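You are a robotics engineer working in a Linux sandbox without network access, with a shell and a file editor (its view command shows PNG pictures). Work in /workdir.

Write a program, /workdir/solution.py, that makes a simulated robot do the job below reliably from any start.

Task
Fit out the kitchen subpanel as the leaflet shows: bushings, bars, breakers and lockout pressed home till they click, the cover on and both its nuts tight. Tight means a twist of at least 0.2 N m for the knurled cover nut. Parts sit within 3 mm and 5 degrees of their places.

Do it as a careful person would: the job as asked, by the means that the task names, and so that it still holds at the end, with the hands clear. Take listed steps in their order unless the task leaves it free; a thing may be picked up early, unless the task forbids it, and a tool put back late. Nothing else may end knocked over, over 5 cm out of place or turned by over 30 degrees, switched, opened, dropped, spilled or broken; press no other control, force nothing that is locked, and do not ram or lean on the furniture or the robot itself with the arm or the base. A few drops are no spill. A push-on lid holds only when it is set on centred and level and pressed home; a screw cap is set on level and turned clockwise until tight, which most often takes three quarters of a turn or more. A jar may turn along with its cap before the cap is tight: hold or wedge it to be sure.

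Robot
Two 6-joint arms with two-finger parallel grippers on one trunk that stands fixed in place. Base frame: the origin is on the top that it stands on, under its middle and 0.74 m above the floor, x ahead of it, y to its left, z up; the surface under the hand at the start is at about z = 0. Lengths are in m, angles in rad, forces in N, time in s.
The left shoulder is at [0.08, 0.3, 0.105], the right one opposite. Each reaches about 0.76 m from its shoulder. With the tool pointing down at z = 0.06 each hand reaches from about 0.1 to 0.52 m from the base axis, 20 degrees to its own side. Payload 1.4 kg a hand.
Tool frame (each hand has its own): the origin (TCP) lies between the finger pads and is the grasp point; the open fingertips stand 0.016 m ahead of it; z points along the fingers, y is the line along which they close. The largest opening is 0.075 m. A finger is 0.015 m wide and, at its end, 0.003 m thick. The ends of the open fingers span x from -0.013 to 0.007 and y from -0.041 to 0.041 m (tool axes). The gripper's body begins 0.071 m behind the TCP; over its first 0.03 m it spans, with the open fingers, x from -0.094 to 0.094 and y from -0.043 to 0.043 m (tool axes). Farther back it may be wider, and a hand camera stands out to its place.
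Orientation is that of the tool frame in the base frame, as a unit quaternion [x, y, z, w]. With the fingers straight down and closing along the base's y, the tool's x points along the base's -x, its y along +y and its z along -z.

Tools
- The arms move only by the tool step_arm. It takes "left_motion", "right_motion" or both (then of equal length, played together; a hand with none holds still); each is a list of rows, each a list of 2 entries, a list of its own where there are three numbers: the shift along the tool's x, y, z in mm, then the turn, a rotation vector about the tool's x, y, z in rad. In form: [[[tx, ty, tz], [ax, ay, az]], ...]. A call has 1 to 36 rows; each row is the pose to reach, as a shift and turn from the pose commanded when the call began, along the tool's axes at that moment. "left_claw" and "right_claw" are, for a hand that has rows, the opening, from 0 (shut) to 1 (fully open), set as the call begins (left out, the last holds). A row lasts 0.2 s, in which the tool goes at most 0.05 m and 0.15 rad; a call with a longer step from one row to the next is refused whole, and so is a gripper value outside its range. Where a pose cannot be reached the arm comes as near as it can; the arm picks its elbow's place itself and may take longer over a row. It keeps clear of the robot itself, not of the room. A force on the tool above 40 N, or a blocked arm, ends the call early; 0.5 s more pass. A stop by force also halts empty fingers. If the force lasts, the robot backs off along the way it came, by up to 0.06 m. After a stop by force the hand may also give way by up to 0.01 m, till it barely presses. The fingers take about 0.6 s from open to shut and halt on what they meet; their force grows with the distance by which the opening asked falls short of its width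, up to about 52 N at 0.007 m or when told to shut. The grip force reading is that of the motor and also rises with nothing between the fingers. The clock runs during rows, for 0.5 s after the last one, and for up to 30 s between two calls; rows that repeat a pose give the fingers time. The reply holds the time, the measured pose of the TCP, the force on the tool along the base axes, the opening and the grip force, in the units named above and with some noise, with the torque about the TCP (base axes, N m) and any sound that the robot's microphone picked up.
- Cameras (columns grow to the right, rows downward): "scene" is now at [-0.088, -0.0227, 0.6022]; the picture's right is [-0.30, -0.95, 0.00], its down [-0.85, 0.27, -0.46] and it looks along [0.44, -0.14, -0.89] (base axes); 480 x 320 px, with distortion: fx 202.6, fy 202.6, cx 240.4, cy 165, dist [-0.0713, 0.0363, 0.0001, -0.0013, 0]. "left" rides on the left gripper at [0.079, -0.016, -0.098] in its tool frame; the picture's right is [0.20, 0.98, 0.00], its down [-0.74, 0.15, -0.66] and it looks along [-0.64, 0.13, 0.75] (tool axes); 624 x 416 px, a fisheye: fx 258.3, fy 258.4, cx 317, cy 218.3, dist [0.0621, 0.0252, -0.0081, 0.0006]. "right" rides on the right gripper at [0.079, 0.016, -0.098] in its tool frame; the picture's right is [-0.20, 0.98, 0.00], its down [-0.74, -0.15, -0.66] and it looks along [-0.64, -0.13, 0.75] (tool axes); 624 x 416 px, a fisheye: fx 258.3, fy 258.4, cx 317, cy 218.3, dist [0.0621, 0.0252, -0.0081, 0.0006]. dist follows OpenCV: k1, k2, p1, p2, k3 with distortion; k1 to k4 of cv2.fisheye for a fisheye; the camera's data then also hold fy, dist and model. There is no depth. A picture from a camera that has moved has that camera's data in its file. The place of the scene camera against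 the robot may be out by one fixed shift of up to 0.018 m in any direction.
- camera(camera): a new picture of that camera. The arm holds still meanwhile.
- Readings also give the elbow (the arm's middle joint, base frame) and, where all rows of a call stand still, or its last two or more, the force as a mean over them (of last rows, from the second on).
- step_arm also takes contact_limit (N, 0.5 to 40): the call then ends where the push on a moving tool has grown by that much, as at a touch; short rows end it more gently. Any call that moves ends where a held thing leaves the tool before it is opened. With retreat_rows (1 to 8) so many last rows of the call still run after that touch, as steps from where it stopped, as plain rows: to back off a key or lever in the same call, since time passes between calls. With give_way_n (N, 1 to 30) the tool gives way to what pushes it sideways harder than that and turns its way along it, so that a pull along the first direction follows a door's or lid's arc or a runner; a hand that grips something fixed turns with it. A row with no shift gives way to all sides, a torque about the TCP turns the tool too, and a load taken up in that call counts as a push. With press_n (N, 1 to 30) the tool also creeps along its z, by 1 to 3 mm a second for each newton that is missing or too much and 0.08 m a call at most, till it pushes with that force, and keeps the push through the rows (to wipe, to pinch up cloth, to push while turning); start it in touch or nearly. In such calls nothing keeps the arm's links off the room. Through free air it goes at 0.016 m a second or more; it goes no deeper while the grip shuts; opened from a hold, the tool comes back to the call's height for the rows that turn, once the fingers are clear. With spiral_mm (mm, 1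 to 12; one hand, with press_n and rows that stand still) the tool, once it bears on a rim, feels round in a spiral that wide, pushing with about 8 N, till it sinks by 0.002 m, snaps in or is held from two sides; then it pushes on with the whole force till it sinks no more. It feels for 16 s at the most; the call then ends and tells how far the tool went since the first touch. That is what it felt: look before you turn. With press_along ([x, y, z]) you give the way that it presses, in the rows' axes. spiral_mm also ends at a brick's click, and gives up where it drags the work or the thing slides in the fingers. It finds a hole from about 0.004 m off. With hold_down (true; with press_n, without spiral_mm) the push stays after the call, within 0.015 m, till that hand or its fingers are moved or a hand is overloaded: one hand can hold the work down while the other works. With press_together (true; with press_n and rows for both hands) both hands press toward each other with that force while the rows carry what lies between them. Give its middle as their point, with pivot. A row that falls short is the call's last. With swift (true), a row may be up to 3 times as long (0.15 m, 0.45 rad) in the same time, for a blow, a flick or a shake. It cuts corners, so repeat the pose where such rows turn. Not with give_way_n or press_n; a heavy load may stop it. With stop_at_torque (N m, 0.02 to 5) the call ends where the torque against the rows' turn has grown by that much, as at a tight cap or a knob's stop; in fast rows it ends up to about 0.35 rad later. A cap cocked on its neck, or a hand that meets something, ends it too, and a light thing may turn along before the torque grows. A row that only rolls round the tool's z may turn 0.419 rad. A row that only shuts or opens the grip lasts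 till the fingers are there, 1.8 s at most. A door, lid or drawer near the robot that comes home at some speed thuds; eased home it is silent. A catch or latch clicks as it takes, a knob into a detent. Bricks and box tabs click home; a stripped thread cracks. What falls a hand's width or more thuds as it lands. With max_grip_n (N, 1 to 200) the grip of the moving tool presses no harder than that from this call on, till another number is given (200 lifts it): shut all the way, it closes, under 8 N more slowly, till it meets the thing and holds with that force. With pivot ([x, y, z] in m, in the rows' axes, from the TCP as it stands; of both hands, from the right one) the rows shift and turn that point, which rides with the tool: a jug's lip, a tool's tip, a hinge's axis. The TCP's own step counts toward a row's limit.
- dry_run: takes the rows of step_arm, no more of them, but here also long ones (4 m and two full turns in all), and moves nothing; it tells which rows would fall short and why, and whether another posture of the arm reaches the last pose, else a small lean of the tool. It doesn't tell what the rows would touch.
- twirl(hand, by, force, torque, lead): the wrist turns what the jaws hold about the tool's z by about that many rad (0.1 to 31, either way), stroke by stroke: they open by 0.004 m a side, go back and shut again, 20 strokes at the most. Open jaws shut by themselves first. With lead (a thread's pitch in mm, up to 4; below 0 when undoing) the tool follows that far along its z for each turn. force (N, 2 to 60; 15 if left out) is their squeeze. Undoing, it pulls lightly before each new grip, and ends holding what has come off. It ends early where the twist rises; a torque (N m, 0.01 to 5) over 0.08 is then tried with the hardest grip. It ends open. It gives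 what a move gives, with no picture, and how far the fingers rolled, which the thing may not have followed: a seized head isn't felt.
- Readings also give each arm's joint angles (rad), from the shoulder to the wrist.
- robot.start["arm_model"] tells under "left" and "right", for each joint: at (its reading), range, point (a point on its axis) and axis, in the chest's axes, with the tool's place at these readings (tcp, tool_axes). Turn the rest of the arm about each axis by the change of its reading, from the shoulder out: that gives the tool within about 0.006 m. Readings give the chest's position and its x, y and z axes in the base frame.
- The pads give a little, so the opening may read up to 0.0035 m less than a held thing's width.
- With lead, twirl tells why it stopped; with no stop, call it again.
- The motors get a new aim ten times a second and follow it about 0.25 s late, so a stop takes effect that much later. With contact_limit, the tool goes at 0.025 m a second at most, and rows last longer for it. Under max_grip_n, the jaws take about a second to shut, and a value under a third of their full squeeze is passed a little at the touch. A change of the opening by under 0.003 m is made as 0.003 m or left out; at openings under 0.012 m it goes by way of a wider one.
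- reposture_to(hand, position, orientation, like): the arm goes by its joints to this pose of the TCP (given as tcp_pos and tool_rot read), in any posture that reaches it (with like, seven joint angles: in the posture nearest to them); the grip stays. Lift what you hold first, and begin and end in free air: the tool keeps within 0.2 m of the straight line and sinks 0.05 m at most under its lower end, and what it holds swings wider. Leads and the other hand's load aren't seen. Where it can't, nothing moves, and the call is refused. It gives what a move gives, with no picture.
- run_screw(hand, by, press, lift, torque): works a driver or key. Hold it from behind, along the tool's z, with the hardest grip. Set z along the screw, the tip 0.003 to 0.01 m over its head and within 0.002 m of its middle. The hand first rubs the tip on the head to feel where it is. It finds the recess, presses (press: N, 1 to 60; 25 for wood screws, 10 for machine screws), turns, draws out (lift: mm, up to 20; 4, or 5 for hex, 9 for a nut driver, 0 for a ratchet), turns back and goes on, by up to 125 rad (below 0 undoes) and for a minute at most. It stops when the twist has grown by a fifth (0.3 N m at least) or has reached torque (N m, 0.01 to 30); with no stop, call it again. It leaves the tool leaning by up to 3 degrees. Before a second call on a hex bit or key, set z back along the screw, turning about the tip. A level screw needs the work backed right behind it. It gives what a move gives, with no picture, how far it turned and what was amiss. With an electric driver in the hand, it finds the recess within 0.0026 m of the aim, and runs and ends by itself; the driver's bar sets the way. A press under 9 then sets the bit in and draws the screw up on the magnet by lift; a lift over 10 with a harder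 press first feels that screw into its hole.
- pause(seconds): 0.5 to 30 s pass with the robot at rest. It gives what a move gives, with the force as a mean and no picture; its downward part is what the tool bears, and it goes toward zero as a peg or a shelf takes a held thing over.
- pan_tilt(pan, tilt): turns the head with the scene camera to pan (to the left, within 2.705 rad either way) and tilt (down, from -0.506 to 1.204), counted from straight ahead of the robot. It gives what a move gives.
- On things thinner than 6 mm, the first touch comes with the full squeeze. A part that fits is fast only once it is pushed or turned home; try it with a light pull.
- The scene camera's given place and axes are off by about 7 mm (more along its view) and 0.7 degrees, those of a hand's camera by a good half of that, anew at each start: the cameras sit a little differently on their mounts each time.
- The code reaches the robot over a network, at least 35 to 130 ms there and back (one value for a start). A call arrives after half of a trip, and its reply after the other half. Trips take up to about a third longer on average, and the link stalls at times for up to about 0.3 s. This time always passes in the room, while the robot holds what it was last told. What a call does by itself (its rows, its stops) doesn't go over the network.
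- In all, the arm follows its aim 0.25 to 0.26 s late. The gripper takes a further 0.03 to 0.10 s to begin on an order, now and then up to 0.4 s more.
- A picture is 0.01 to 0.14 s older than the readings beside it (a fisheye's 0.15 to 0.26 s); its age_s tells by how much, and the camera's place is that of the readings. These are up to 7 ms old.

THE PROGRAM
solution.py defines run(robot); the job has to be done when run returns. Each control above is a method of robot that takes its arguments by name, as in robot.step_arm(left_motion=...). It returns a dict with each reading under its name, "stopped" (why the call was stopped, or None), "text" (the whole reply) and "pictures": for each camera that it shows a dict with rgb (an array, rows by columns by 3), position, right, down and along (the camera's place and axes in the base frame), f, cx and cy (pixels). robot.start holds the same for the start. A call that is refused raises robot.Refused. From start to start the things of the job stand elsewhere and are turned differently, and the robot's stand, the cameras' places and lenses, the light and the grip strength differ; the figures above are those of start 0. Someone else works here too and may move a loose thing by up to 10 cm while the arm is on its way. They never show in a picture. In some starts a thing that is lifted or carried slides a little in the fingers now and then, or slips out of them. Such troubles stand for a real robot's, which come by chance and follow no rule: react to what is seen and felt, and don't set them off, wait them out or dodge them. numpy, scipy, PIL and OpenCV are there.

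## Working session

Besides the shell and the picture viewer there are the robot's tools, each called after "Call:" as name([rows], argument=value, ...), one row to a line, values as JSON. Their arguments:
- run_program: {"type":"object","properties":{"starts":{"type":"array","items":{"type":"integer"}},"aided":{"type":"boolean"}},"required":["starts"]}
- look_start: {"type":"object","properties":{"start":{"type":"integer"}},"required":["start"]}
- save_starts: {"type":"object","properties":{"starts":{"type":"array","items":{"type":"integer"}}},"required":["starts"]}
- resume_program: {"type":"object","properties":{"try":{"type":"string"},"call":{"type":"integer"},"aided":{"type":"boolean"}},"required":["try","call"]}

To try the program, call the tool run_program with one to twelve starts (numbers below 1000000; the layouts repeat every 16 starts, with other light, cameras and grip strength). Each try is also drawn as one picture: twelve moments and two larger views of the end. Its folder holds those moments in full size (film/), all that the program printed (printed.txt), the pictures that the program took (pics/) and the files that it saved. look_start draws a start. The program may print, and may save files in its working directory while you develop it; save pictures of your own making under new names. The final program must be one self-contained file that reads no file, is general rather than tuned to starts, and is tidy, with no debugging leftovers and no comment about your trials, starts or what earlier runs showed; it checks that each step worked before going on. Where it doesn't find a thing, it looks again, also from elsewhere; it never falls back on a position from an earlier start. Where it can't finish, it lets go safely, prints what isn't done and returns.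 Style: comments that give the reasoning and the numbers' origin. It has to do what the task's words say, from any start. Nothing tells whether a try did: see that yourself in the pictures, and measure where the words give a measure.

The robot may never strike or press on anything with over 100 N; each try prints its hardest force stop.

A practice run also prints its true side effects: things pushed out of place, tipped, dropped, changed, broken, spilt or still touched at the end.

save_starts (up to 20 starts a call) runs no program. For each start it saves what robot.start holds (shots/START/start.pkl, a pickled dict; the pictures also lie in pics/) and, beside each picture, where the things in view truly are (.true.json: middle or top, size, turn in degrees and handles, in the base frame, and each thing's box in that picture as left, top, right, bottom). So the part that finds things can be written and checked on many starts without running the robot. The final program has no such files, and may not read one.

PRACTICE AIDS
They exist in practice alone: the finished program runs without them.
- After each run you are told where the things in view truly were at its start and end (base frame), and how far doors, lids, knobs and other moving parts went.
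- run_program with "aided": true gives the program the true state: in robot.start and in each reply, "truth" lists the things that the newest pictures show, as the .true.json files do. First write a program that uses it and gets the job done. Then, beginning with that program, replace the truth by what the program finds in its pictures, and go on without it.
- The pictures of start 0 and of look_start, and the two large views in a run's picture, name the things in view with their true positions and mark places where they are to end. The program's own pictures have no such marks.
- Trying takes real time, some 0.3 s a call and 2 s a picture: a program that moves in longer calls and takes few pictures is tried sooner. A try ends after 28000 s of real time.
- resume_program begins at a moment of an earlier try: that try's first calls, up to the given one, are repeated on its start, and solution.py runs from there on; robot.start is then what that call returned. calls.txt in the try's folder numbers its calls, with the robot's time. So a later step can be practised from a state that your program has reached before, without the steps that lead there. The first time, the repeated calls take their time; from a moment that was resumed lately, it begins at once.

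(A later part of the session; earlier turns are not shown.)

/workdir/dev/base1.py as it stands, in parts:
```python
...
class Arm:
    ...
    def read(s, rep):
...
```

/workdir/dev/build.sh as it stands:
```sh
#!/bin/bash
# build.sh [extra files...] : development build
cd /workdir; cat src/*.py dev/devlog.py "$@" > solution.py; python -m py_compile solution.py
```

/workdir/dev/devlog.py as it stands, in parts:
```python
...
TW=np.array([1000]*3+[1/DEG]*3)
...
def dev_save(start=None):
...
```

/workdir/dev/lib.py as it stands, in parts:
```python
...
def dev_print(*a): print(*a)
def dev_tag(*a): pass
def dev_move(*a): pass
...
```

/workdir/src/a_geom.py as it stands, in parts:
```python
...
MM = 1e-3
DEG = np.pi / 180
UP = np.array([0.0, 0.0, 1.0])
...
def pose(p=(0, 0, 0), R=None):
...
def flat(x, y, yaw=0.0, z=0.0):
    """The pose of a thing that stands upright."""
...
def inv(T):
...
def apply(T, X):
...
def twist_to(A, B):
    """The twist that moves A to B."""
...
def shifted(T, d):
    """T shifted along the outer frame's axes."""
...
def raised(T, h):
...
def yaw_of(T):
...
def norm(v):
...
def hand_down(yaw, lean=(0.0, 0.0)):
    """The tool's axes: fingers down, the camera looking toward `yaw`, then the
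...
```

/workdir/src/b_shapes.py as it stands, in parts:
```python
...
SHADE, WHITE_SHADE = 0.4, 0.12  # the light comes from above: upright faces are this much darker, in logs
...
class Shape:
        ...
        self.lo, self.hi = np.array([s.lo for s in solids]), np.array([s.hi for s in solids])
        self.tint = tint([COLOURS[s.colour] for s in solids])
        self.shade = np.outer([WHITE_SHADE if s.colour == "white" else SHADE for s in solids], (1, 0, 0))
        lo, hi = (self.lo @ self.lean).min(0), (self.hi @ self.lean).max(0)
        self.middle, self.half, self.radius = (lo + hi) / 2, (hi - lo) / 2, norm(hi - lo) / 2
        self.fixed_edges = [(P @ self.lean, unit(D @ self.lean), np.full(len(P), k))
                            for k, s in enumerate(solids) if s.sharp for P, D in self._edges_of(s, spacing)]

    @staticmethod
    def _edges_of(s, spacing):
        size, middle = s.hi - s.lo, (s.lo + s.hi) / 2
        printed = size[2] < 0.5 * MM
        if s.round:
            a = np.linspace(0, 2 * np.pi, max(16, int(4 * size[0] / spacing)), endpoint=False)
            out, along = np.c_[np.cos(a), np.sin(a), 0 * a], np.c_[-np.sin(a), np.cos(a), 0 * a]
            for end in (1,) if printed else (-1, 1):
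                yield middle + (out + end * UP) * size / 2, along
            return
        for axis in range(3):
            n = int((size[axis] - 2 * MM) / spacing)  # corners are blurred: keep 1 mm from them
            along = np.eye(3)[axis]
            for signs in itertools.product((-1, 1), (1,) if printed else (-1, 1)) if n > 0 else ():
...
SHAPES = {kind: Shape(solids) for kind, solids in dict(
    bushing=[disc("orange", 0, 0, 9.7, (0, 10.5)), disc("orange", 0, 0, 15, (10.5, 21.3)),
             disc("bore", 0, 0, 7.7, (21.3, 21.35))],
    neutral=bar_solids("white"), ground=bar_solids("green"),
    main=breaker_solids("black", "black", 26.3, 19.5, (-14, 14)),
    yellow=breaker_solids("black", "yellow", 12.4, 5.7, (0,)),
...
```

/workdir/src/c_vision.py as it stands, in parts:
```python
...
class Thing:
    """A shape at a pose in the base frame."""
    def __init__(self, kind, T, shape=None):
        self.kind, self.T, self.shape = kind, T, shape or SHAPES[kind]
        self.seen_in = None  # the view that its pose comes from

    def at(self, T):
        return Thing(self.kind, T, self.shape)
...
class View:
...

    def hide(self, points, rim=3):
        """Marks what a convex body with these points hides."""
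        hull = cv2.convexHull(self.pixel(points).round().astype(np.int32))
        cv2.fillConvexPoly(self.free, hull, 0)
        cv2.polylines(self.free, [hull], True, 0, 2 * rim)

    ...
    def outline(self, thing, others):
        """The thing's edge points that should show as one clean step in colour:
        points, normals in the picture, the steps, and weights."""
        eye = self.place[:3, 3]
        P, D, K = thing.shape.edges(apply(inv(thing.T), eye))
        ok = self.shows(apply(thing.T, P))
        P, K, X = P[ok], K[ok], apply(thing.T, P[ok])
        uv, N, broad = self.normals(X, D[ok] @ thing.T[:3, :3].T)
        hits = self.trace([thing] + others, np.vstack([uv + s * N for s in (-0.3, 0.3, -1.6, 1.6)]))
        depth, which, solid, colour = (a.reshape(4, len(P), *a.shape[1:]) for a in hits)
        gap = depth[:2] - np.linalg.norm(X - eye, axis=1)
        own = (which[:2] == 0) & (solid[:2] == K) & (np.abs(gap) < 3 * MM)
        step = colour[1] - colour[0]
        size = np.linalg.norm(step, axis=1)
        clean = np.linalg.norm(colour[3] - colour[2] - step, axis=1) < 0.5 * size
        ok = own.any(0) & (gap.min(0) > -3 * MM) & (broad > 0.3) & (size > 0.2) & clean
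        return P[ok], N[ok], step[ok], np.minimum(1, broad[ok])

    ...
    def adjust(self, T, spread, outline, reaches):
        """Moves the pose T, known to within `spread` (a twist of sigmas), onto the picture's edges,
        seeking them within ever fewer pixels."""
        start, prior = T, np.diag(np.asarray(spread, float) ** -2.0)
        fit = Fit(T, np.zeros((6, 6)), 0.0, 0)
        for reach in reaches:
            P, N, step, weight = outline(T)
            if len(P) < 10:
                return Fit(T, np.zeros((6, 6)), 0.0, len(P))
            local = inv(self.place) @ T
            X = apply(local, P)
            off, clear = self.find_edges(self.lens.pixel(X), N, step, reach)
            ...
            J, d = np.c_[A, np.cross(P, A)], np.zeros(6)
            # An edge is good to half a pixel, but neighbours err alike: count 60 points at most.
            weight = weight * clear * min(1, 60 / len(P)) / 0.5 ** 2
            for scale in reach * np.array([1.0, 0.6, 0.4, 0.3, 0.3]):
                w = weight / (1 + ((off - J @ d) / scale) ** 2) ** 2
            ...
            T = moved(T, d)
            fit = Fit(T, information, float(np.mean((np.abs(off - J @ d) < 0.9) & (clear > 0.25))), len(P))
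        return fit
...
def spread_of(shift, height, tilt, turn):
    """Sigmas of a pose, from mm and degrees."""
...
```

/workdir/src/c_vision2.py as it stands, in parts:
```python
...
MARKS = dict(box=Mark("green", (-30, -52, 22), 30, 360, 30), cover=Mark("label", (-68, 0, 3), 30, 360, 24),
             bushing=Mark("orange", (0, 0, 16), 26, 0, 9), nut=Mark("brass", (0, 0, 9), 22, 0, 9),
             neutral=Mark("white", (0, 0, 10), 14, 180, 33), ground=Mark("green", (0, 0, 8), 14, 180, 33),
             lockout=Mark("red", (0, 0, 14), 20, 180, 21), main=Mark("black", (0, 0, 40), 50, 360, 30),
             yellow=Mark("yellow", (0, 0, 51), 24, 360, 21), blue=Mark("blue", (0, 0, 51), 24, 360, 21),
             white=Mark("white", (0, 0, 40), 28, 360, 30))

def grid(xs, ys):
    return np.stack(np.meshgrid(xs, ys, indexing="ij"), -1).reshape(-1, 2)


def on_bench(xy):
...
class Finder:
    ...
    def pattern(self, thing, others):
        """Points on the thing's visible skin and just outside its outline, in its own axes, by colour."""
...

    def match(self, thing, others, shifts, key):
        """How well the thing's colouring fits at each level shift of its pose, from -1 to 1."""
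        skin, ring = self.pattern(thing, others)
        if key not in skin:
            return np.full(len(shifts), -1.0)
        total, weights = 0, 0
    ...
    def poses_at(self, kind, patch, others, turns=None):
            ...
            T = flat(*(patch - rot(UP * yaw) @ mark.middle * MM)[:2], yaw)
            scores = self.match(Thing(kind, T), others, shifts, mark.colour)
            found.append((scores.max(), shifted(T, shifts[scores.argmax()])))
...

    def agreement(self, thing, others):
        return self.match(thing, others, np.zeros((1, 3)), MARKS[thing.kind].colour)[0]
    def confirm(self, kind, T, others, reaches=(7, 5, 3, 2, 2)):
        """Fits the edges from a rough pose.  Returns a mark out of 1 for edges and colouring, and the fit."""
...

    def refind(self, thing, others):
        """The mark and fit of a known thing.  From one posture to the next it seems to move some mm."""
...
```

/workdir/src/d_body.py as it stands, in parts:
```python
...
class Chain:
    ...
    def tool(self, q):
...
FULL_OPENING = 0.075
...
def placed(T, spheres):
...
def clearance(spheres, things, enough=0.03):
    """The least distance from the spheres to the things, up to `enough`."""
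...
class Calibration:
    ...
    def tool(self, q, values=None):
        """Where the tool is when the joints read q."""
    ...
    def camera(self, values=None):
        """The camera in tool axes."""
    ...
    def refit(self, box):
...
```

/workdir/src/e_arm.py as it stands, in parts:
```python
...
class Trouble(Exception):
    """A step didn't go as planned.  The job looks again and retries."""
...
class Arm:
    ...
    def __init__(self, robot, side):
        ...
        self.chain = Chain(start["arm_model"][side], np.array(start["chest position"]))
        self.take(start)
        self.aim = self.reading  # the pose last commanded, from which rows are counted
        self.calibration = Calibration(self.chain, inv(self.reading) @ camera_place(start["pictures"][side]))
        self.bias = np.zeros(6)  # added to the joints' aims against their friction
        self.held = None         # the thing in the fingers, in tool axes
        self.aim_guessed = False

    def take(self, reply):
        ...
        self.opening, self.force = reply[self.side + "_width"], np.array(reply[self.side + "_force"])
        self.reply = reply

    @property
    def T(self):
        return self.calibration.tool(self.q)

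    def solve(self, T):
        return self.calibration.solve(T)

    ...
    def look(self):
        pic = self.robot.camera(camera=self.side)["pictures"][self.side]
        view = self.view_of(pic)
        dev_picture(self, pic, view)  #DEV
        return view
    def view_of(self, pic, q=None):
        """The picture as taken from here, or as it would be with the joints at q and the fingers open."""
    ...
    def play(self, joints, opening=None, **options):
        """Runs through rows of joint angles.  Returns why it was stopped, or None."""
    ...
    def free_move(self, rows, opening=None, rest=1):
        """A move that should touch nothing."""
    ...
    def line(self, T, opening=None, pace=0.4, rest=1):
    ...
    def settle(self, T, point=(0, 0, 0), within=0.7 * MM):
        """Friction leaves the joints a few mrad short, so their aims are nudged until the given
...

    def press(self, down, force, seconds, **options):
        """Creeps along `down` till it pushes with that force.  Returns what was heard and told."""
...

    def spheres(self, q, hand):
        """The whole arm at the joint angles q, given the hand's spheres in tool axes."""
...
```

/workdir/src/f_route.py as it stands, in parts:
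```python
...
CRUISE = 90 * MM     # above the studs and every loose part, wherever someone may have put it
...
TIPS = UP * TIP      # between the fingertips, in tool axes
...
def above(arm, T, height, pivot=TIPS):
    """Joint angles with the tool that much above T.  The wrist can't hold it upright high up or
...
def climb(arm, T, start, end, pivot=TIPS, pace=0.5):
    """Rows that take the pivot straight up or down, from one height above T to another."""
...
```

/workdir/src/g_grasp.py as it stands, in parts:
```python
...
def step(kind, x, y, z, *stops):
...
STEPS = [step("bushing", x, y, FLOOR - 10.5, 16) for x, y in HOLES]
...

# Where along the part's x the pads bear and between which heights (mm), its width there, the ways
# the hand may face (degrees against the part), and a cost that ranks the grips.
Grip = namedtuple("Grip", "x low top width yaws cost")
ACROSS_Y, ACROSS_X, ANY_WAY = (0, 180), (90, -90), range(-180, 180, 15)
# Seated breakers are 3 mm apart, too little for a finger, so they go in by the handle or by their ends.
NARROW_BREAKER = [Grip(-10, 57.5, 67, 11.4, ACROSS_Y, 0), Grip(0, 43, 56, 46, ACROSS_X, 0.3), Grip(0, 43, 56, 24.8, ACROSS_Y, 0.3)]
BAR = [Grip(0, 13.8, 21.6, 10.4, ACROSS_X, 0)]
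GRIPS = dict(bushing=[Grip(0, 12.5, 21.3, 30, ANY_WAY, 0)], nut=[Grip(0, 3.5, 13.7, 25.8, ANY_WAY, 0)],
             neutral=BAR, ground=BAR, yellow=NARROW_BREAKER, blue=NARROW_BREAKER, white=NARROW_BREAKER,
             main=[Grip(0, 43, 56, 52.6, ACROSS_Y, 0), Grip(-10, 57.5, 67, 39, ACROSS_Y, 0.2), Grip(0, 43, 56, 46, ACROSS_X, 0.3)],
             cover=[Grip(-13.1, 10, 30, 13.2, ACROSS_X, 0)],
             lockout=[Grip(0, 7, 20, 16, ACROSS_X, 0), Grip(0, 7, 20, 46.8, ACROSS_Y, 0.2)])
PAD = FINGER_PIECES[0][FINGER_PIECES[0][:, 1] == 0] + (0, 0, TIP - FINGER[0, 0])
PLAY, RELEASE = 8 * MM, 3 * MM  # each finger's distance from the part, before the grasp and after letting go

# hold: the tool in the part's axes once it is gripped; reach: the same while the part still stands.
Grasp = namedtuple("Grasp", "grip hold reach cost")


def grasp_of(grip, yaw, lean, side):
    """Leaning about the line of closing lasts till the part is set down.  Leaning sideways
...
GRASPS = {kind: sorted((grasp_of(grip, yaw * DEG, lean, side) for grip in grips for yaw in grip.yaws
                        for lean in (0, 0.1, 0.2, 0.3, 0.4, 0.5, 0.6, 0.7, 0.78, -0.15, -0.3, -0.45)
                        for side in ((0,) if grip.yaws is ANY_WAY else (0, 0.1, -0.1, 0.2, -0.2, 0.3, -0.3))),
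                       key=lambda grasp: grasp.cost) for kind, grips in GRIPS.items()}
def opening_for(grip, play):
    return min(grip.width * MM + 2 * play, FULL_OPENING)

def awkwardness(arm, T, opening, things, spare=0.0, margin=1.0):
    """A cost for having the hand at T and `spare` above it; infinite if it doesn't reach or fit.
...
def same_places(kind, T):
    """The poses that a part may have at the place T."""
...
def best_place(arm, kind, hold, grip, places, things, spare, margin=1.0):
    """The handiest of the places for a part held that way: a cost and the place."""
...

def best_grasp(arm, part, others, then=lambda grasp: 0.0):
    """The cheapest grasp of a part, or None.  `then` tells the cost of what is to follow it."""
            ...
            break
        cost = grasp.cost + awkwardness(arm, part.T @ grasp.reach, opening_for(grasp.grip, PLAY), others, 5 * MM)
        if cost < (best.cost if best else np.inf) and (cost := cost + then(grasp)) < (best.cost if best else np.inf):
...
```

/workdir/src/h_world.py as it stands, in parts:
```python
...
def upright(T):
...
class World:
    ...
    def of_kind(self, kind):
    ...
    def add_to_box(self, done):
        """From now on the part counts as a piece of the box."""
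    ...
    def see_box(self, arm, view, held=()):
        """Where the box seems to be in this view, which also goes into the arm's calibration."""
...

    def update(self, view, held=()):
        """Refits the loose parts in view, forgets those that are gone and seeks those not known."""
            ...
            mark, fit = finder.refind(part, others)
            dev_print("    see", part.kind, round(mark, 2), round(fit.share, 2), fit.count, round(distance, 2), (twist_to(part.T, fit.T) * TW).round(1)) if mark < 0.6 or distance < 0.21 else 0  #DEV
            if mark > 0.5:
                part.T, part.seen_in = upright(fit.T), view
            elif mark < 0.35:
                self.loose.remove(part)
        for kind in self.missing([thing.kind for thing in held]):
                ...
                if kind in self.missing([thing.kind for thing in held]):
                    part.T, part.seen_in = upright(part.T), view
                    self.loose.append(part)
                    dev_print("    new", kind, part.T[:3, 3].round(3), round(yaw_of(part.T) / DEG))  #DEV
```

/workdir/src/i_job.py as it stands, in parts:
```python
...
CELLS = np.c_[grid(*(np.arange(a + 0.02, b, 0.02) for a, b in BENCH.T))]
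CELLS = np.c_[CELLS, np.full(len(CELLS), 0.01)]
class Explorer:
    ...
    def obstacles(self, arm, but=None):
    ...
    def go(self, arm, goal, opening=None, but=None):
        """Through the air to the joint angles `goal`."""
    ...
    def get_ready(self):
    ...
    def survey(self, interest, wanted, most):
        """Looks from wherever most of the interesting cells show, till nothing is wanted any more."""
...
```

View /workdir/tmp/a.png

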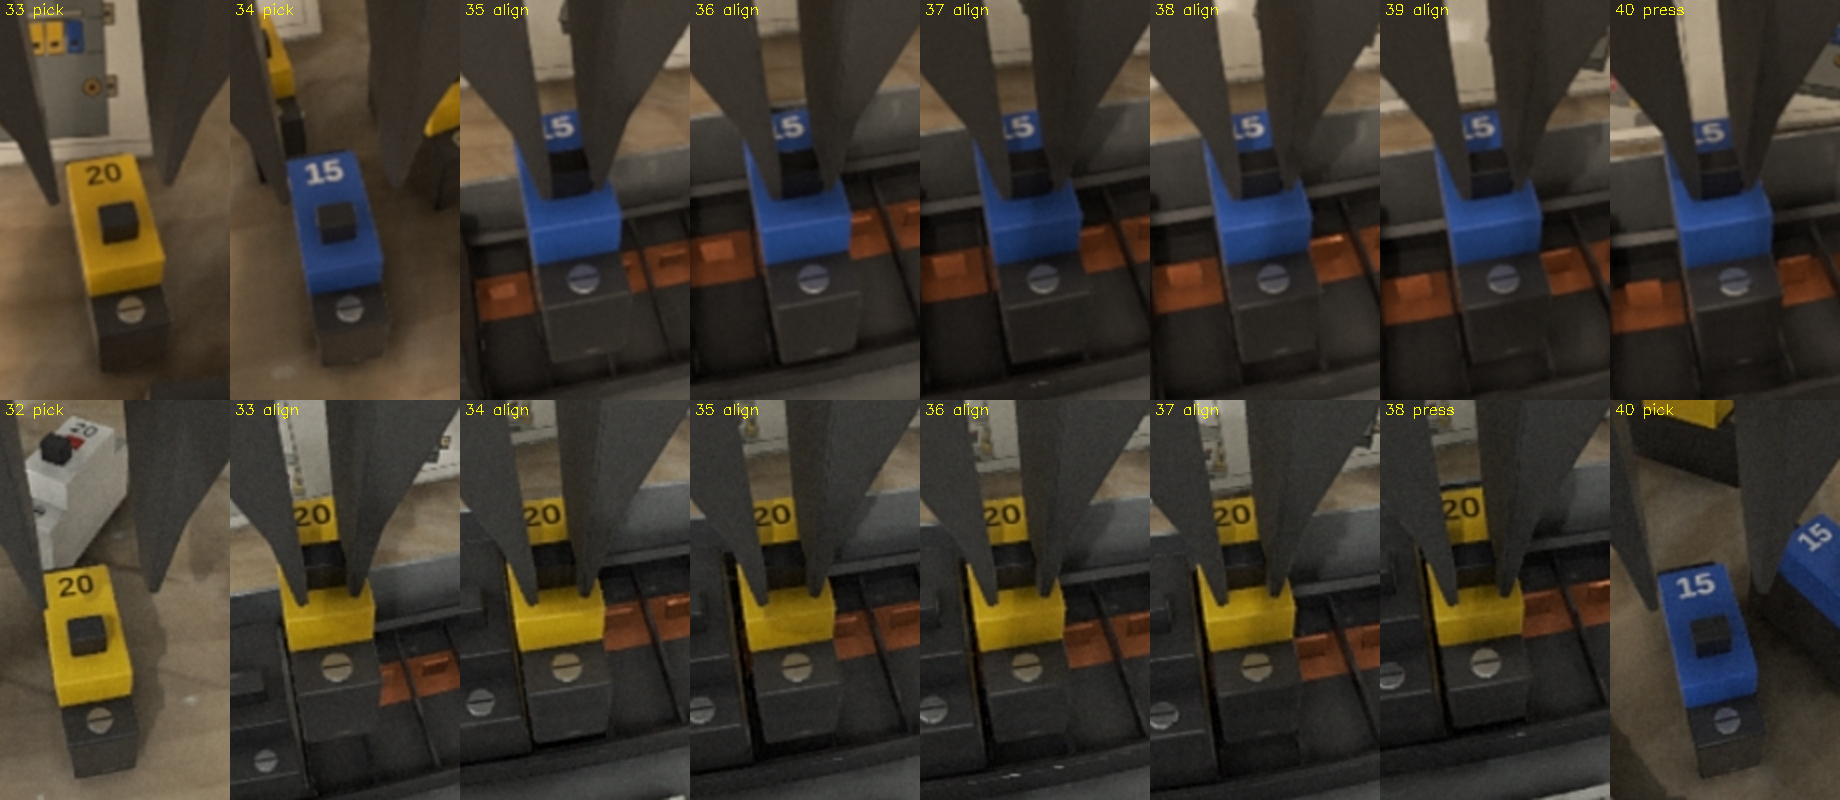

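```bash
cd /workdir && python - <<'EOF'
p='src/c_vision.py'; s=open(p).read()
s=s.replace('''        self.seen_in = None  # the view that its pose comes from
''','''        self.seen_in = None  # the view that its pose comes from
        self.facing = 0.0    # how much better it has fitted this way round than turned about
''')
s=s.replace("def hide(self, points, rim=3):","def hide(self, points, rim=2):")
s=s.replace('''        return P[ok], N[ok], step[ok], np.minimum(1, broad[ok])''','''        # A mere change of shade carries a gleam and shifts with the light, so it counts less.
        mere_shade = np.abs(step[:, 1:]).max(1) + np.maximum(np.abs(step[:, 0]) - SHADE, 0) < 1e-3
        return P[ok], N[ok], step[ok], (np.minimum(1, broad) * np.where(mere_shade, 0.3, 1))[ok]''')
s=s.replace('''            weight = weight * clear * min(1, 60 / len(P)) / 0.5 ** 2
''','''            trust, weight = weight, weight * clear * min(1, 60 / len(P)) / 0.5 ** 2
''')
s=s.replace("float(np.mean((np.abs(off - J @ d) < 0.9) & (clear > 0.25)))","float(np.average((np.abs(off - J @ d) < 0.9) & (clear > 0.25), weights=trust))")
open(p,'w').write(s)

p='src/c_vision2.py'; s=open(p).read()
a=s.index('    def agreement('); b=s.index('    def refind(')
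s=s[:a]+'''    def confirm(self, kind, T, others):
        """Fits the edges from a rough pose.  Returns a mark out of 1 for edges and colouring, and the fit."""
        fit = self.view.fit(Thing(kind, T), others, spread_of(6, 3, 1, 10), (7, 5, 3, 2, 2))
        match = self.match(Thing(kind, fit.T), others, np.zeros((1, 3)))[0] if fit.count >= 30 else 0.0
        return (2 * fit.share + match) / 3 * np.clip(match / 0.25, 0, 1), fit

    def best_of(self, kind, poses, others):
        return max((self.confirm(kind, T, others) for T in poses), key=lambda tried: tried[0], default=(0.0, None))

    def face(self, thing, others):
        """A breaker's ends differ only by its handle and screw, so the evidence of views is added up."""
        if thing.kind in BREAKERS and thing.facing < 0.25:
            (mark, fit), (turned, other) = (self.confirm(thing.kind, thing.T @ flat(0, 0, a), others) for a in (0, np.pi))
            thing.facing += (mark - turned) * min(1.0, fit.count / 200) ** 2
            if thing.facing < 0:
                thing.T, thing.facing = other.T, -thing.facing

'''+s[b:]
s=s.replace('''    def match(self, thing, others, shifts, key):''','''    def match(self, thing, others, shifts):''')
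s=s.replace('''        skin, ring = self.pattern(thing, others)
        if key not in skin:
''','''        (skin, ring), key = self.pattern(thing, others), MARKS[thing.kind].colour
        if not skin:
''')
s=s.replace("self.match(Thing(kind, T), others, shifts, mark.colour)","self.match(Thing(kind, T), others, shifts)")
s=s.replace('''

def grid(xs, ys):''','''BREAKERS = ("main", "yellow", "blue", "white")


def grid(xs, ys):''')
open(p,'w').write(s)

p='src/h_world.py'; s=open(p).read()
s=s.replace('''                part.T, part.seen_in = upright(fit.T), view
            elif mark < 0.35:
''','''                part.T = fit.T
                self.note(part, finder, others)
            elif mark < 0.35 and (fit is None or fit.share < 0.55):
''')
s=s.replace('''                    part.T, part.seen_in = upright(part.T), view
                    self.loose.append(part)
''','''                    self.note(part, finder, self.things() + held)
                    self.loose.append(part)
''')
s=s.replace('''    def update(self, view, held=()):''','''    @staticmethod
    def note(part, finder, others):
        finder.face(part, others)
        part.T, part.seen_in = upright(part.T), finder.view

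    def update(self, view, held=()):''')
s=s.replace('''if mark < 0.6 or distance < 0.21 else 0''','''if mark < 0.5 else 0''')
open(p,'w').write(s)

p='src/e_arm.py'; s=open(p).read()
s=s.replace('''        self.take(start)
''','''        self.snaps = 0  # how often something was heard to snap home
        self.take(start)
''')
s=s.replace('''        self.reply = reply

''','''        self.reply = reply
        self.listen(reply)

    def listen(self, reply):
        heard = [line for line in reply.get("text", "").splitlines() if line.startswith("heard")]
        self.snaps += any("snap" in line or "click" in line for line in heard)

''')
s=s.replace('''        pic = self.robot.camera(camera=self.side)["pictures"][self.side]
        view = self.view_of(pic)
''','''        reply = self.robot.camera(camera=self.side)
        self.listen(reply)
        if "heard" in reply["text"]: dev_print("  note camera", reply["text"])  #DEV
        pic = reply["pictures"][self.side]
        view = self.view_of(pic)
''')
a=s.index('    def press('); b=s.index('    def spheres(self, q, hand)')
s=s[:a]+'''    def press(self, force, seconds, down=-UP, **options):
        """Creeps along `down` till it pushes with that force."""
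        along = list(self.T[:3, :3].T @ down)
        if not self.play([self.chain.solve(self.aim)] * round(seconds / 0.2), press_n=force, press_along=along, **options):
            # The creep stays in the commanded pose, by an amount that isn't told.
            down = self.aim[:3, :3] @ along
            sunk = (self.reading[:3, 3] - self.aim[:3, 3]) @ down + max(0, -self.force @ down) / self.STIFFNESS
            self.aim, self.aim_guessed = shifted(self.aim, down * sunk), True

    def nudge(self, shift):
        """Moves the aim, and with it the push if the tool is against something."""
        return self.play([self.chain.solve(shifted(self.aim, shift))] * 3)

    def twirl(self, **options):
        self.take(self.robot.twirl(hand=self.side, **options))
        self.aim, self.bias, self.aim_guessed = self.reading, np.zeros(6), True
        dev_move(self, options)  #DEV
        return self.reply["text"]

'''+s[b:]
open(p,'w').write(s)

p='src/g_grasp.py'; s=open(p).read()
a=s.index('# Where along the part'); b=s.index('PAD = ')
s=s[:a]+'''# Where along the part's x the pads bear and between which heights (mm), its width there, the ways
# the hand may face (degrees against the part), a cost that ranks the grips, how far each open finger
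# stands off (mm), and whether the fingertips first come to rest on the part at the lower height.
Grip = namedtuple("Grip", "x low top width yaws cost play rests", defaults=(0.0, 8.0, False))
ACROSS_Y, ACROSS_X, ANY_WAY = (0, 180), (90, -90), range(-180, 180, 15)
# Seated breakers are 3 mm apart, too little for a finger, so they go in by the handle.  The tips then
# rest on the top, which carries the push.
NARROW_BREAKER = [Grip(-9, 56, 67, 11.4, ACROSS_Y, 0, 3.5, True), Grip(0, 44, 56, 46, ACROSS_X, 0.6), Grip(0, 44, 56, 24.8, ACROSS_Y, 0.6)]
BAR = [Grip(0, 15, 21.6, 10.4, ACROSS_X)]
GRIPS = dict(bushing=[Grip(0, 15, 21.3, 29, ANY_WAY)], nut=[Grip(0, 5, 13.7, 25.8, ANY_WAY)],
             neutral=BAR, ground=BAR, yellow=NARROW_BREAKER, blue=NARROW_BREAKER, white=NARROW_BREAKER,
             main=[Grip(0, 44, 56, 52.6, ACROSS_Y), Grip(-9, 56, 67, 39, ACROSS_Y, 0.2, 3.5, True), Grip(0, 44, 56, 46, ACROSS_X, 0.3)],
             cover=[Grip(-13.1, 10, 30, 13.2, ACROSS_X)],
             lockout=[Grip(0, 8, 20, 16, ACROSS_X), Grip(0, 8, 20, 46.8, ACROSS_Y, 0.2)])
# To press a part home from above, the fingertips stand on its top in the same way.
PRESSES = dict(bushing=Grip(0, 21.3, 23, 19, ANY_WAY), main=Grip(4, 56, 58, 30, (0,)), lockout=Grip(0, 20, 22, 22, ACROSS_Y),
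               **dict.fromkeys(("neutral", "ground"), Grip(0, 21.6, 23.6, 30, ACROSS_Y)),
               **dict.fromkeys(("yellow", "blue", "white"), Grip(0, 56, 58, 17, ACROSS_Y)))
'''+s[b:]
s=s.replace('''PLAY, RELEASE = 8 * MM, 3 * MM  # each finger's distance from the part, before the grasp and after letting go
''','''RELEASE = 3.0  # mm from each finger to the part after letting go
''')
s=s.replace("return min(grip.width * MM + 2 * play, FULL_OPENING)","return min((grip.width + 2 * play) * MM, FULL_OPENING)")
s=s.replace("opening_for(grasp.grip, PLAY)","opening_for(grasp.grip, grasp.grip.play)")
s=s.replace("for side in ((0,) if grip.yaws is ANY_WAY else","for side in ((0,) if grip.yaws is ANY_WAY or grip.rests else")
open(p,'w').write(s)
EOF
cat > src/j_job.py <<'EOF'


# ----------------------------------------------------------------------------
# Taking and setting down.
# ----------------------------------------------------------------------------

def holds(arm, grip):
    return -4.5 < arm.opening / MM - grip.width < 4.0  # the pads give by up to 3.5 mm


class Handler(Explorer):
    def pick(self, arm, part, then):
        """Looks from high up and again from just above, since the part may have been moved, and grips it."""
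        dev_tag("pick")  #DEV
        grasp = height = None
        for _ in range(6):
            before = part.T
            if grasp is None:
                grasp, height = best_grasp(arm, part, self.obstacles(arm, part), then), None
                if grasp is None:
                    raise Trouble(f"the {part.kind} can't be gripped where it is")
            grip, T = grasp.grip, part.T @ grasp.reach
            opening, high = opening_for(grip, grip.play), CRUISE - grip.low * MM
            low = high if high < 55 * MM else (grip.top - grip.low + 14) * MM
            if height is None:
                self.go(arm, above(arm, T, high), max(opening, 45 * MM))  # wide enough to see between the fingers
                height = high
            else:
                arm.free_move(climb(arm, T, height, low))
                height = low
            view = arm.look()
            self.world.update(view)
            if part.seen_in is not view:
                raise Trouble(f"the {part.kind} isn't where it was")
            if not MARKS[part.kind].period:
                part.T = flat(*part.T[:2, 3], yaw_of(before), part.T[2, 3])
            shift = twist_to(before, part.T)
            dev_print("  pick", arm.side, part.kind, round(height / MM), (shift * TW).round(1), "z", round(part.T[2, 3] / MM, 1), "cost", round(grasp.cost, 2), "lean", round(np.arccos(-grasp.hold[2, 2]), 2), round(norm(twist_to(grasp.hold, grasp.reach)[3:]), 2))  #DEV
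            if norm(shift[:3]) > 15 * MM or abs(shift[5]) > 10 * DEG \
                    or awkwardness(arm, part.T @ grasp.reach, opening, self.obstacles(arm, part), margin=0.5) == np.inf:
                grasp = None
            elif height == low:
                break
        else:
            raise Trouble(f"the {part.kind} doesn't stay put")
        T, start = part.T @ grasp.reach, (grip.top - grip.low + 5) * MM
        arm.free_move(climb(arm, T, height, start), opening, rest=0)
        arm.settle(arm.calibration.tool(above(arm, T, start)), TIPS, 1.0 * MM)
        end = 5 * MM if grip.rests else 0.0
        arm.free_move(climb(arm, T, start, end, pace=0.3), rest=0)
        arm.settle(raised(T, end), TIPS, 0.8 * MM)
        if grip.rests:
            arm.press(2, 2.0)
        dev_print("  at grasp", (arm.T[:3, 3] - T[:3, 3]).round(4) * 1000, arm.force)  #DEV
        arm.grip(0.0, 5)
        dev_print("  gripped", round(arm.opening / MM, 1), grip.width, (arm.T[:3, 3] - T[:3, 3]).round(4) * 1000, arm.force)  #DEV
        if not holds(arm, grip):
            self.back_off(arm, opening)
            raise Trouble(f"the fingers missed the {part.kind}")
        self.world.loose.remove(part)
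        arm.held, arm.grasp = Thing(part.kind, inv(grasp.hold)), grasp
        arm.look()  #DEV

    def see_held(self, arm, view):
        """Measures how the part sits in the fingers.  It can slide along the pads and turn between them."""
        if not holds(arm, arm.grasp.grip):
            raise Trouble(f"the {arm.held.kind} has slipped out")
        planned = Thing(arm.held.kind, arm.T @ inv(arm.grasp.hold))
        spread = np.abs(np.kron(np.eye(2), arm.held.T[:3, :3].T)) @ np.r_[np.array([3, 1, 0.6 if arm.grasp.grip.rests else 2]) * MM, np.array([0.7, 0.4, 0.7]) * DEG]
        fit = view.fit(planned, self.world.things(), spread, (10, 6, 4, 2, 2))
        free = view.fit(planned.at(fit.T), self.world.things(), spread_of(3, 3, 3, 3), (4, 2, 2))  #DEV
        dev_print("    held", round(fit.share, 2), fit.count, (twist_to(planned.T, fit.T) * TW).round(1), "free", round(free.share, 2), (twist_to(planned.T, free.T) * TW).round(1), round(arm.opening / MM, 1))  #DEV
        if fit.share < 0.4:
            raise Trouble(f"the {planned.kind} isn't seen in the fingers")
        arm.held.T = inv(arm.T) @ fit.T

    def back_off(self, arm, opening):
        """Lets go and rises straight up."""
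        arm.held = None
        arm.grip(opening, 5)
        arm.free_move(climb(arm, arm.T, 0, max(25 * MM, CRUISE + 5 * MM - apply(arm.T, TIPS)[2])))

    def free_spots(self, kind, near):
        """Poses on the bench, nearest to a point first, with a finger's room all round the part."""
        shape, things = SHAPES[kind], self.world.things()
        outline = np.c_[grid(*(np.linspace(-h, h, 2 + int(h / 0.008)) for h in shape.half[:2]))]
        spots = CELLS[on_bench(CELLS[:, :2] + 0.06) & on_bench(CELLS[:, :2] - 0.06)]
        for x, y, _ in sorted(spots, key=lambda spot: norm(spot[:2] - near[:2])):
            for yaw in np.array([0, -30, 30, -60, 60, 90] if MARKS[kind].period else [0]) * DEG:
                T = flat(x, y, yaw)
                skirt = np.c_[outline, np.full((len(outline), 2), 0.012)]
                if clearance(placed(T, skirt), things) > 0.016:
                    yield T

    def set_down(self, arm, then):
        """Sets the held part on the bench where the right hand can take it easily."""
        dev_tag("set down")  #DEV
        kind, grasp, best = arm.held.kind, arm.grasp, (np.inf, None)
        between = (self.world.box.T[:3, 3] + arm.chain.base) / 2
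        for T in itertools.islice(self.free_spots(kind, between), 400):
            cost, place = best_place(arm, kind, inv(arm.held.T), grasp.grip, same_places(kind, T), self.obstacles(arm), 15 * MM)
            if cost < best[0] and (again := best_grasp(self.right, Thing(kind, place), self.obstacles(self.right), then, best[0] - cost)):
                best = (cost + again.cost, place)
            if best[0] < 0.45:
                break
        if best[1] is None:
            raise Trouble(f"there is no room to set the {kind} down")
        place, foot = best[1], arm.held.T[:3, 3]
        T = place @ inv(arm.held.T)
        dev_print("  set down at", place[:3, 3], round(yaw_of(place) / DEG), round(best[0], 2))  #DEV
        self.go(arm, above(arm, T, CRUISE - 0.015, foot))
        view = arm.look()
        self.see_held(arm, view)
        self.world.update(view, [arm.held.at(arm.T @ arm.held.T)])
        T = place @ inv(arm.held.T)
        arm.free_move(climb(arm, T, CRUISE - 0.015, 10 * MM, foot))
        arm.press(3, 3.6)
        dev_print("  down", (twist_to(place, arm.T @ arm.held.T) * TW).round(1), arm.force)  #DEV
        part = Thing(kind, upright(arm.T @ arm.held.T))
        part.facing = 1.0
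        self.world.loose.append(part)
        self.back_off(arm, opening_for(grasp.grip, 6))
        return part


# ----------------------------------------------------------------------------
# Doing the job.
# ----------------------------------------------------------------------------

FERRY_COST = 0.5  # setting a part down and taking it again is as bad as a grasp that leans by this much


class Job(Handler):
    def cost_of_fitting(self, step):
        """For the right hand: a function from a grasp to the cost of fitting the part with it."""
        known, places = {}, same_places(step.kind, self.world.box.T @ step.seat)

        def cost(grasp):
            hold = grasp.hold if MARKS[step.kind].period else flat(0, 0, -yaw_of(grasp.hold @ pose(R=hand_down(0)))) @ grasp.hold
            key = (grasp.grip, tuple(hold.round(4).ravel()))
            if key not in known:
                too_slanted = step.kind == "nut" and hold[2, 2] > -0.999  # it is turned about the tool's z
                known[key] = np.inf if too_slanted else best_place(
                    self.right, step.kind, hold, grasp.grip, places, self.obstacles(self.right), step.stops[-1])[0]
            return known[key]
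        return cost

    def fetch(self, step):
        """Gets a part for this step into the right hand, by way of a nearer spot if need be."""
        world, then = self.world, self.cost_of_fitting(step)
        if not world.of_kind(step.kind):
            self.survey(np.ones(len(CELLS)), lambda: not world.of_kind(step.kind), 10)
        ways = [(self.right, then), (self.right, lambda grasp: FERRY_COST + 0.3), (self.left, lambda grasp: FERRY_COST + 0.3)]
        plans = [(grasp.cost, part, arm, after) for part in world.of_kind(step.kind) for arm, after in ways
                 if (grasp := best_grasp(arm, part, self.obstacles(arm, part), after))]
        if not plans:
            raise Trouble(f"no {step.kind} is within reach")
        _, part, arm, after = min(plans, key=lambda plan: plan[0])
        self.pick(arm, part, after)
        if after is not then:
            self.pick(self.right, self.set_down(arm, then), then)

    def align(self, step):
        """Brings the held part to just above its seat.  One picture shows both it and the box, so
        what is left of the calibration's error drops out.  Returns where the seat seems to be."""
        arm, world = self.right, self.world
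        dev_tag("align")  #DEV
        places = same_places(step.kind, world.box.T @ step.seat)
        cost, seat = best_place(arm, step.kind, inv(arm.held.T), arm.grasp.grip, places, self.obstacles(arm), step.stops[-1], 0.3)
        if cost == np.inf:
            raise Trouble(f"the {step.kind} can't be fitted as it is held")
        in_box, height = inv(world.box.T) @ seat, step.stops[0]
        self.go(arm, above(arm, seat @ inv(arm.held.T), height, arm.held.T[:3, 3]))
        for stop in step.stops:
            if stop != height:
                arm.free_move(climb(arm, seat @ inv(arm.held.T), height, stop, arm.held.T[:3, 3], 0.3))
                height = stop
            for _ in range(3):
                view = arm.look()
                self.see_held(arm, view)
                box = world.see_box(arm, view, [arm.held.at(arm.T @ arm.held.T)])
                if box is None:
                    raise Trouble("the box isn't seen")
                seat, foot = box @ in_box, arm.held.T[:3, 3]
                off = twist_to(raised(seat, stop), arm.T @ arm.held.T)
                dev_print("  align", step.kind, round(stop / MM), (off * TW).round(1))  #DEV
                arm.settle(arm.calibration.tool(above(arm, seat @ inv(arm.held.T), stop, foot)), foot, 0.5 * MM)
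                if norm(off[:2]) < (2.5 if stop == step.stops[-1] else 5) * MM:
                    break
        return seat

    def press_till_it_snaps(self, arm, seat):
        """Pushes ever harder.  The controller's push ends at 30 N and a catch may need 45 N, so the
        last of it comes from aiming deeper, which the robot's own force stop bounds."""
        heard, down = arm.snaps, -seat[:3, 2]
        for force in (14, 21, 30):
            if arm.snaps == heard:
                arm.press(force, 1.4, down)
                dev_print("  press", force, ((arm.T[:3, 3] - seat[:3, 3]) * 1000).round(1), arm.force, round(arm.opening / MM, 1))  #DEV
        for _ in range(3):
            if arm.snaps == heard:
                stopped = arm.nudge(2 * MM * down)
                dev_print("  nudge", ((arm.T[:3, 3] - seat[:3, 3]) * 1000).round(1), arm.force)  #DEV
                if stopped:
                    break
        arm.press(3, 1.2, down)
        return arm.snaps > heard

    def lower_into(self, step, seat):
        """Lowers the part till it bears on something; on a rim, it feels round for the way in."""
        arm, down = self.right, -seat[:3, 2]
        dev_tag("press")  #DEV
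        arm.press(5, 3.0, down)
        off = twist_to(seat, arm.T @ arm.held.T)
        dev_print("  lowered", (off * TW).round(1), arm.force)  #DEV
        if off[2] > 5.5 * MM and step.kind != "nut":
            arm.look()  #DEV
            arm.press(10, 1.0, down, spiral_mm=3)
            off = twist_to(seat, arm.T @ arm.held.T)
            dev_print("  spiral", (off * TW).round(1), arm.force)  #DEV
        return off[2] < 5.5 * MM

    def see_seated(self, step):
        """How far from its seat the part is seen, as a twist, or None; and where the seat seems to be."""
        dev_tag("check")  #DEV
        world, view = self.world, self.right.look()
        box = world.see_box(self.right, view, [Thing(step.kind, world.box.T @ step.seat)])
        if box is None:
            raise Trouble("the box isn't seen")
        seat = box @ step.seat
        fit = view.fit(Thing(step.kind, seat), [world.box.at(box)], spread_of(3, 4, 2, 3), (8, 5, 3, 2))
        dev_print("  check", round(fit.share, 2), fit.count, (twist_to(seat, fit.T) * TW).round(1))  #DEV
        return twist_to(seat, fit.T) if fit.share > 0.5 else None, seat

    def press_from_above(self, step, seat):
        """With the fingertips on its top the part is free to find its own way down."""
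        arm, grip = self.right, PRESSES[step.kind]
        dev_tag("press top")  #DEV
        options = [(lean + awkwardness(arm, T, opening_for(grip, 0), self.obstacles(arm), 12 * MM), T) for yaw in grip.yaws
                   for lean in (0, 0.15, 0.3) for T in [seat @ grasp_of(grip, yaw * DEG, lean, 0).hold]]
        cost, T = min(options, key=lambda option: option[0])
        if cost == np.inf:
            raise Trouble(f"the fingers don't get at the {step.kind}'s top")
        self.go(arm, above(arm, T, 25 * MM), opening_for(grip, 0))
        arm.free_move(climb(arm, T, 25 * MM, 9 * MM, pace=0.3), rest=0)
        arm.settle(raised(T, 9 * MM), TIPS)
        arm.press(5, 2.0)
        dev_print("  on top", (arm.T[:3, 3] - T[:3, 3]).round(4) * 1000, arm.force)  #DEV
        snapped = self.press_till_it_snaps(arm, seat)
        self.back_off(arm, 45 * MM)
        return snapped

    def tighten(self):
        arm = self.right
        for _ in range(3):
            told = arm.twirl(by=20, force=20, torque=0.35, lead=1.0)
            dev_print("  twirl", arm.T[:3, 3], arm.q)  #DEV
            arm.look()  #DEV
            if "tight" in told or "twist" in told:
                break

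    def fit_part(self, step):
        arm = self.right
        self.fetch(step)
        heard, seat = arm.snaps, self.align(step)
        inside = self.lower_into(step, seat)
        if step.kind == "nut":
            arm.look()  #DEV
            self.tighten()
        elif not inside:
            raise Trouble(f"the {step.kind} doesn't go in")
        elif step.kind in PRESSES and arm.snaps == heard:
            self.press_till_it_snaps(arm, seat)
        self.back_off(arm, opening_for(arm.grasp.grip, RELEASE))
        _, seat = self.see_seated(step)
        if step.kind in PRESSES and arm.snaps == heard:
            self.press_from_above(step, seat)
            self.see_seated(step)
        dev_print("  DONE", step.kind, "snaps", arm.snaps - heard)  #DEV
        self.world.add_to_box(step)
        arm.calibration.refit(self.world.box.T)
EOF
python - <<'EOF'
p='/workdir/src/g_grasp.py'; s=open(p).read()
a=s.index('def best_grasp')
s=s[:a]+'''def best_grasp(arm, part, others, then, under=np.inf):
    """The cheapest grasp of a part, or None.  `then` tells the cost of what is to follow it."""
    best = None
    for grasp in GRASPS[part.kind]:
        if grasp.cost > under:
            break
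        cost = grasp.cost + awkwardness(arm, part.T @ grasp.reach, opening_for(grasp.grip, grasp.grip.play), others, 6 * MM)
        if cost < under and (cost := cost + then(grasp)) < under:
            best, under = grasp._replace(cost=cost), cost
    return best
'''
open(p,'w').write(s)
p='/workdir/src/e_arm.py'; s=open(p).read()
s=s.replace("        self.held = None         # the thing in the fingers, in tool axes\n","        self.held = self.grasp = None  # the thing in the fingers, in tool axes, and how it was taken\n")
open(p,'w').write(s)
EOF
cat > dev/e6.py <<'EOF'
import traceback
def run(robot):
    job=Job(robot); _JOB[0]=job; job.dev_things=lambda: job.world.things()
    try:
        job.get_ready()
        for k,stp in enumerate(STEPS):
            dev_print('=====',k,stp.kind)
            for attempt in range(2):
                try: job.fit_part(stp); break
                except Trouble as t:
                    dev_print('TROUBLE',t); job.out.look()
                    if job.out.held: return
    except Exception: dev_print(traceback.format_exc())
    finally: dev_save(robot.start)
EOF
dev/build.sh dev/e6.py
```

```text
(no output)
```

Call:
run_program(starts=[7,9,10])

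```text
start 7: the program ran to its end; ended at 198 s after 106 calls; force stops 0; side effects: sp bushing2 is still touched; picture: runs/009_start7/film.png
truly, at the start (base frame, m): subpanel cover middle [0.287, 0.161, 0.015], turned -79.0 degrees; cable bushing middle [0.187, -0.324, 0.011], turned -74.0 degrees; cable bushing middle [0.144, -0.463, 0.011], turned -127.0 degrees; cable bushing middle [0.209, -0.536, 0.011], turned -109.0 degrees; cable bushing middle [0.146, -0.598, 0.011], turned -80.0 degrees; white neutral bar middle [0.459, 0.027, 0.011], turned -112.0 degrees; green ground bar middle [0.537, 0.121, 0.011], turned -69.0 degrees; wide main breaker middle [0.453, -0.392, 0.034], turned -79.0 degrees; yellow topped breaker middle [0.336, -0.531, 0.034], turned -101.0 degrees; blue topped breaker middle [0.328, -0.377, 0.034], turned -58.0 degrees; white topped breaker middle [0.455, -0.598, 0.034], turned -87.0 degrees; yellow topped breaker middle [0.47, -0.458, 0.034], turned -87.0 degrees; yellow topped breaker middle [0.433, -0.53, 0.034], turned -83.0 degrees; blue topped breaker middle [0.376, -0.47, 0.034], turned -95.0 degrees; knurled cover nut middle [0.595, -0.028, 0.007], turned -122.0 degrees; knurled cover nut middle [0.572, 0.05, 0.007], turned -102.0 degrees
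truly, at the end (base frame, m): subpanel cover middle [0.287, 0.161, 0.015], turned -79.0 degrees; cable bushing middle [0.187, -0.324, 0.011], turned -74.0 degrees; cable bushing middle [0.265, -0.229, 0.027], turned -53.0 degrees; cable bushing middle [0.262, -0.11, 0.018], turned -80.0 degrees; cable bushing middle [0.262, -0.17, 0.018], turned 24.0 degrees; white neutral bar middle [0.459, 0.027, 0.011], turned -112.0 degrees; green ground bar middle [0.537, 0.121, 0.011], turned -69.0 degrees; wide main breaker middle [0.453, -0.392, 0.034], turned -79.0 degrees; yellow topped breaker middle [0.336, -0.531, 0.034], turned -101.0 degrees; blue topped breaker middle [0.328, -0.377, 0.034], turned -58.0 degrees; white topped breaker middle [0.455, -0.598, 0.034], turned -87.0 degrees; yellow topped breaker middle [0.47, -0.458, 0.034], turned -87.0 degrees; yellow topped breaker middle [0.433, -0.53, 0.034], turned -83.0 degrees; blue topped breaker middle [0.376, -0.47, 0.034], turned -95.0 degrees; knurled cover nut middle [0.595, -0.028, 0.007], turned -122.0 degrees; knurled cover nut middle [0.572, 0.05, 0.007], turned -102.0 degrees

start 9: the program ran to its end; ended at 229 s after 132 calls; force stops 0; side effects: sp bushing1 is still touched; picture: runs/009_start9/film.png
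truly, at the start (base frame, m): subpanel cover middle [0.282, 0.168, 0.015], turned -119.0 degrees; cable bushing middle [0.329, -0.364, 0.011], turned -82.0 degrees; cable bushing middle [0.235, -0.474, 0.011], turned -65.0 degrees; cable bushing middle [0.161, -0.448, 0.011], turned -118.0 degrees; cable bushing middle [0.191, -0.571, 0.011], turned -114.0 degrees; white neutral bar middle [0.481, -0.044, 0.011], turned -67.0 degrees; green ground bar middle [0.538, 0.146, 0.011], turned -114.0 degrees; wide main breaker middle [0.441, -0.404, 0.034], turned -52.0 degrees; yellow topped breaker middle [0.31, -0.525, 0.034], turned -104.0 degrees; blue topped breaker middle [0.323, -0.424, 0.034], turned -88.0 degrees; white topped breaker middle [0.421, -0.584, 0.034], turned -61.0 degrees; yellow topped breaker middle [0.426, -0.502, 0.034], turned -84.0 degrees; yellow topped breaker middle [0.309, -0.596, 0.034], turned -91.0 degrees; blue topped breaker middle [0.191, -0.342, 0.034], turned -68.0 degrees; knurled cover nut middle [0.547, 0.022, 0.007], turned -66.0 degrees; knurled cover nut middle [0.606, 0.035, 0.007], turned -64.0 degrees
truly, at the end (base frame, m): subpanel cover middle [0.282, 0.168, 0.015], turned -119.0 degrees; cable bushing middle [0.265, -0.289, 0.027], turned 38.0 degrees; cable bushing middle [0.262, -0.11, 0.018], turned -53.0 degrees; cable bushing middle [0.262, -0.17, 0.018], turned -29.0 degrees; cable bushing middle [0.262, -0.23, 0.018], turned -40.0 degrees; white neutral bar middle [0.481, -0.044, 0.011], turned -67.0 degrees; green ground bar middle [0.538, 0.146, 0.011], turned -114.0 degrees; wide main breaker middle [0.441, -0.404, 0.034], turned -52.0 degrees; yellow topped breaker middle [0.31, -0.525, 0.034],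 turned -104.0 degrees; blue topped breaker middle [0.327, -0.424, 0.034], turned -90.0 degrees; white topped breaker middle [0.421, -0.584, 0.034], turned -61.0 degrees; yellow topped breaker middle [0.426, -0.502, 0.034], turned -84.0 degrees; blue topped breaker middle [0.191, -0.342, 0.034], turned -68.0 degrees; knurled cover nut middle [0.547, 0.022, 0.007], turned -66.0 degrees; knurled cover nut middle [0.606, 0.035, 0.007], turned -64.0 degrees; handle lockout middle [0.115, -0.586, 0.01], turned -1.0 degrees

start 10: the program ran to its end; ended at 292 s after 160 calls; force stops 0; side effects: sp neutral is still touched; picture: runs/009_start10/film.png
truly, at the start (base frame, m): subpanel cover middle [0.265, 0.205, 0.015], turned -73.0 degrees; cable bushing middle [0.175, -0.31, 0.011], turned -88.0 degrees; cable bushing middle [0.139, -0.417, 0.011], turned -79.0 degrees; cable bushing middle [0.121, -0.491, 0.011], turned -89.0 degrees; cable bushing middle [0.244, -0.533, 0.011], turned -53.0 degrees; white neutral bar middle [0.442, 0.103, 0.011], turned -70.0 degrees; green ground bar middle [0.464, 0.2, 0.011], turned -91.0 degrees; wide main breaker middle [0.378, -0.351, 0.034], turned -98.0 degrees; yellow topped breaker middle [0.261, -0.469, 0.034], turned -95.0 degrees; blue topped breaker middle [0.271, -0.355, 0.034], turned -92.0 degrees; white topped breaker middle [0.457, -0.513, 0.034], turned -96.0 degrees; yellow topped breaker middle [0.401, -0.429, 0.034], turned -87.0 degrees; yellow topped breaker middle [0.34, -0.55, 0.034], turned -87.0 degrees; blue topped breaker middle [0.259, -0.398, 0.034], turned -89.0 degrees; knurled cover nut middle [0.4, -0.019, 0.007], turned -101.0 degrees; knurled cover nut middle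 [0.549, 0.175, 0.007], turned -118.0 degrees
truly, at the end (base frame, m): subpanel cover middle [0.265, 0.205, 0.015], turned -73.0 degrees; cable bushing middle [0.212, -0.24, 0.018], turned 16.0 degrees; cable bushing middle [0.212, -0.18, 0.018], turned 26.0 degrees; cable bushing middle [0.212, -0.12, 0.018], turned 16.0 degrees; cable bushing middle [0.212, -0.06, 0.018], turned -38.0 degrees; white neutral bar middle [0.251, -0.082, 0.034], turned 88.0 degrees; green ground bar middle [0.464, 0.2, 0.011], turned -91.0 degrees; yellow topped breaker middle [0.261, -0.469, 0.034], turned -95.0 degrees; yellow topped breaker middle [0.34, -0.55, 0.034], turned -87.0 degrees; knurled cover nut middle [0.4, -0.019, 0.007], turned -101.0 degrees; knurled cover nut middle [0.549, 0.175, 0.007], turned -118.0 degrees; handle lockout middle [0.118, -0.592, 0.01], turned 7.0 degrees; leaflet middle [0.594, -0.173, 0.133], turned -96.0 degrees
```

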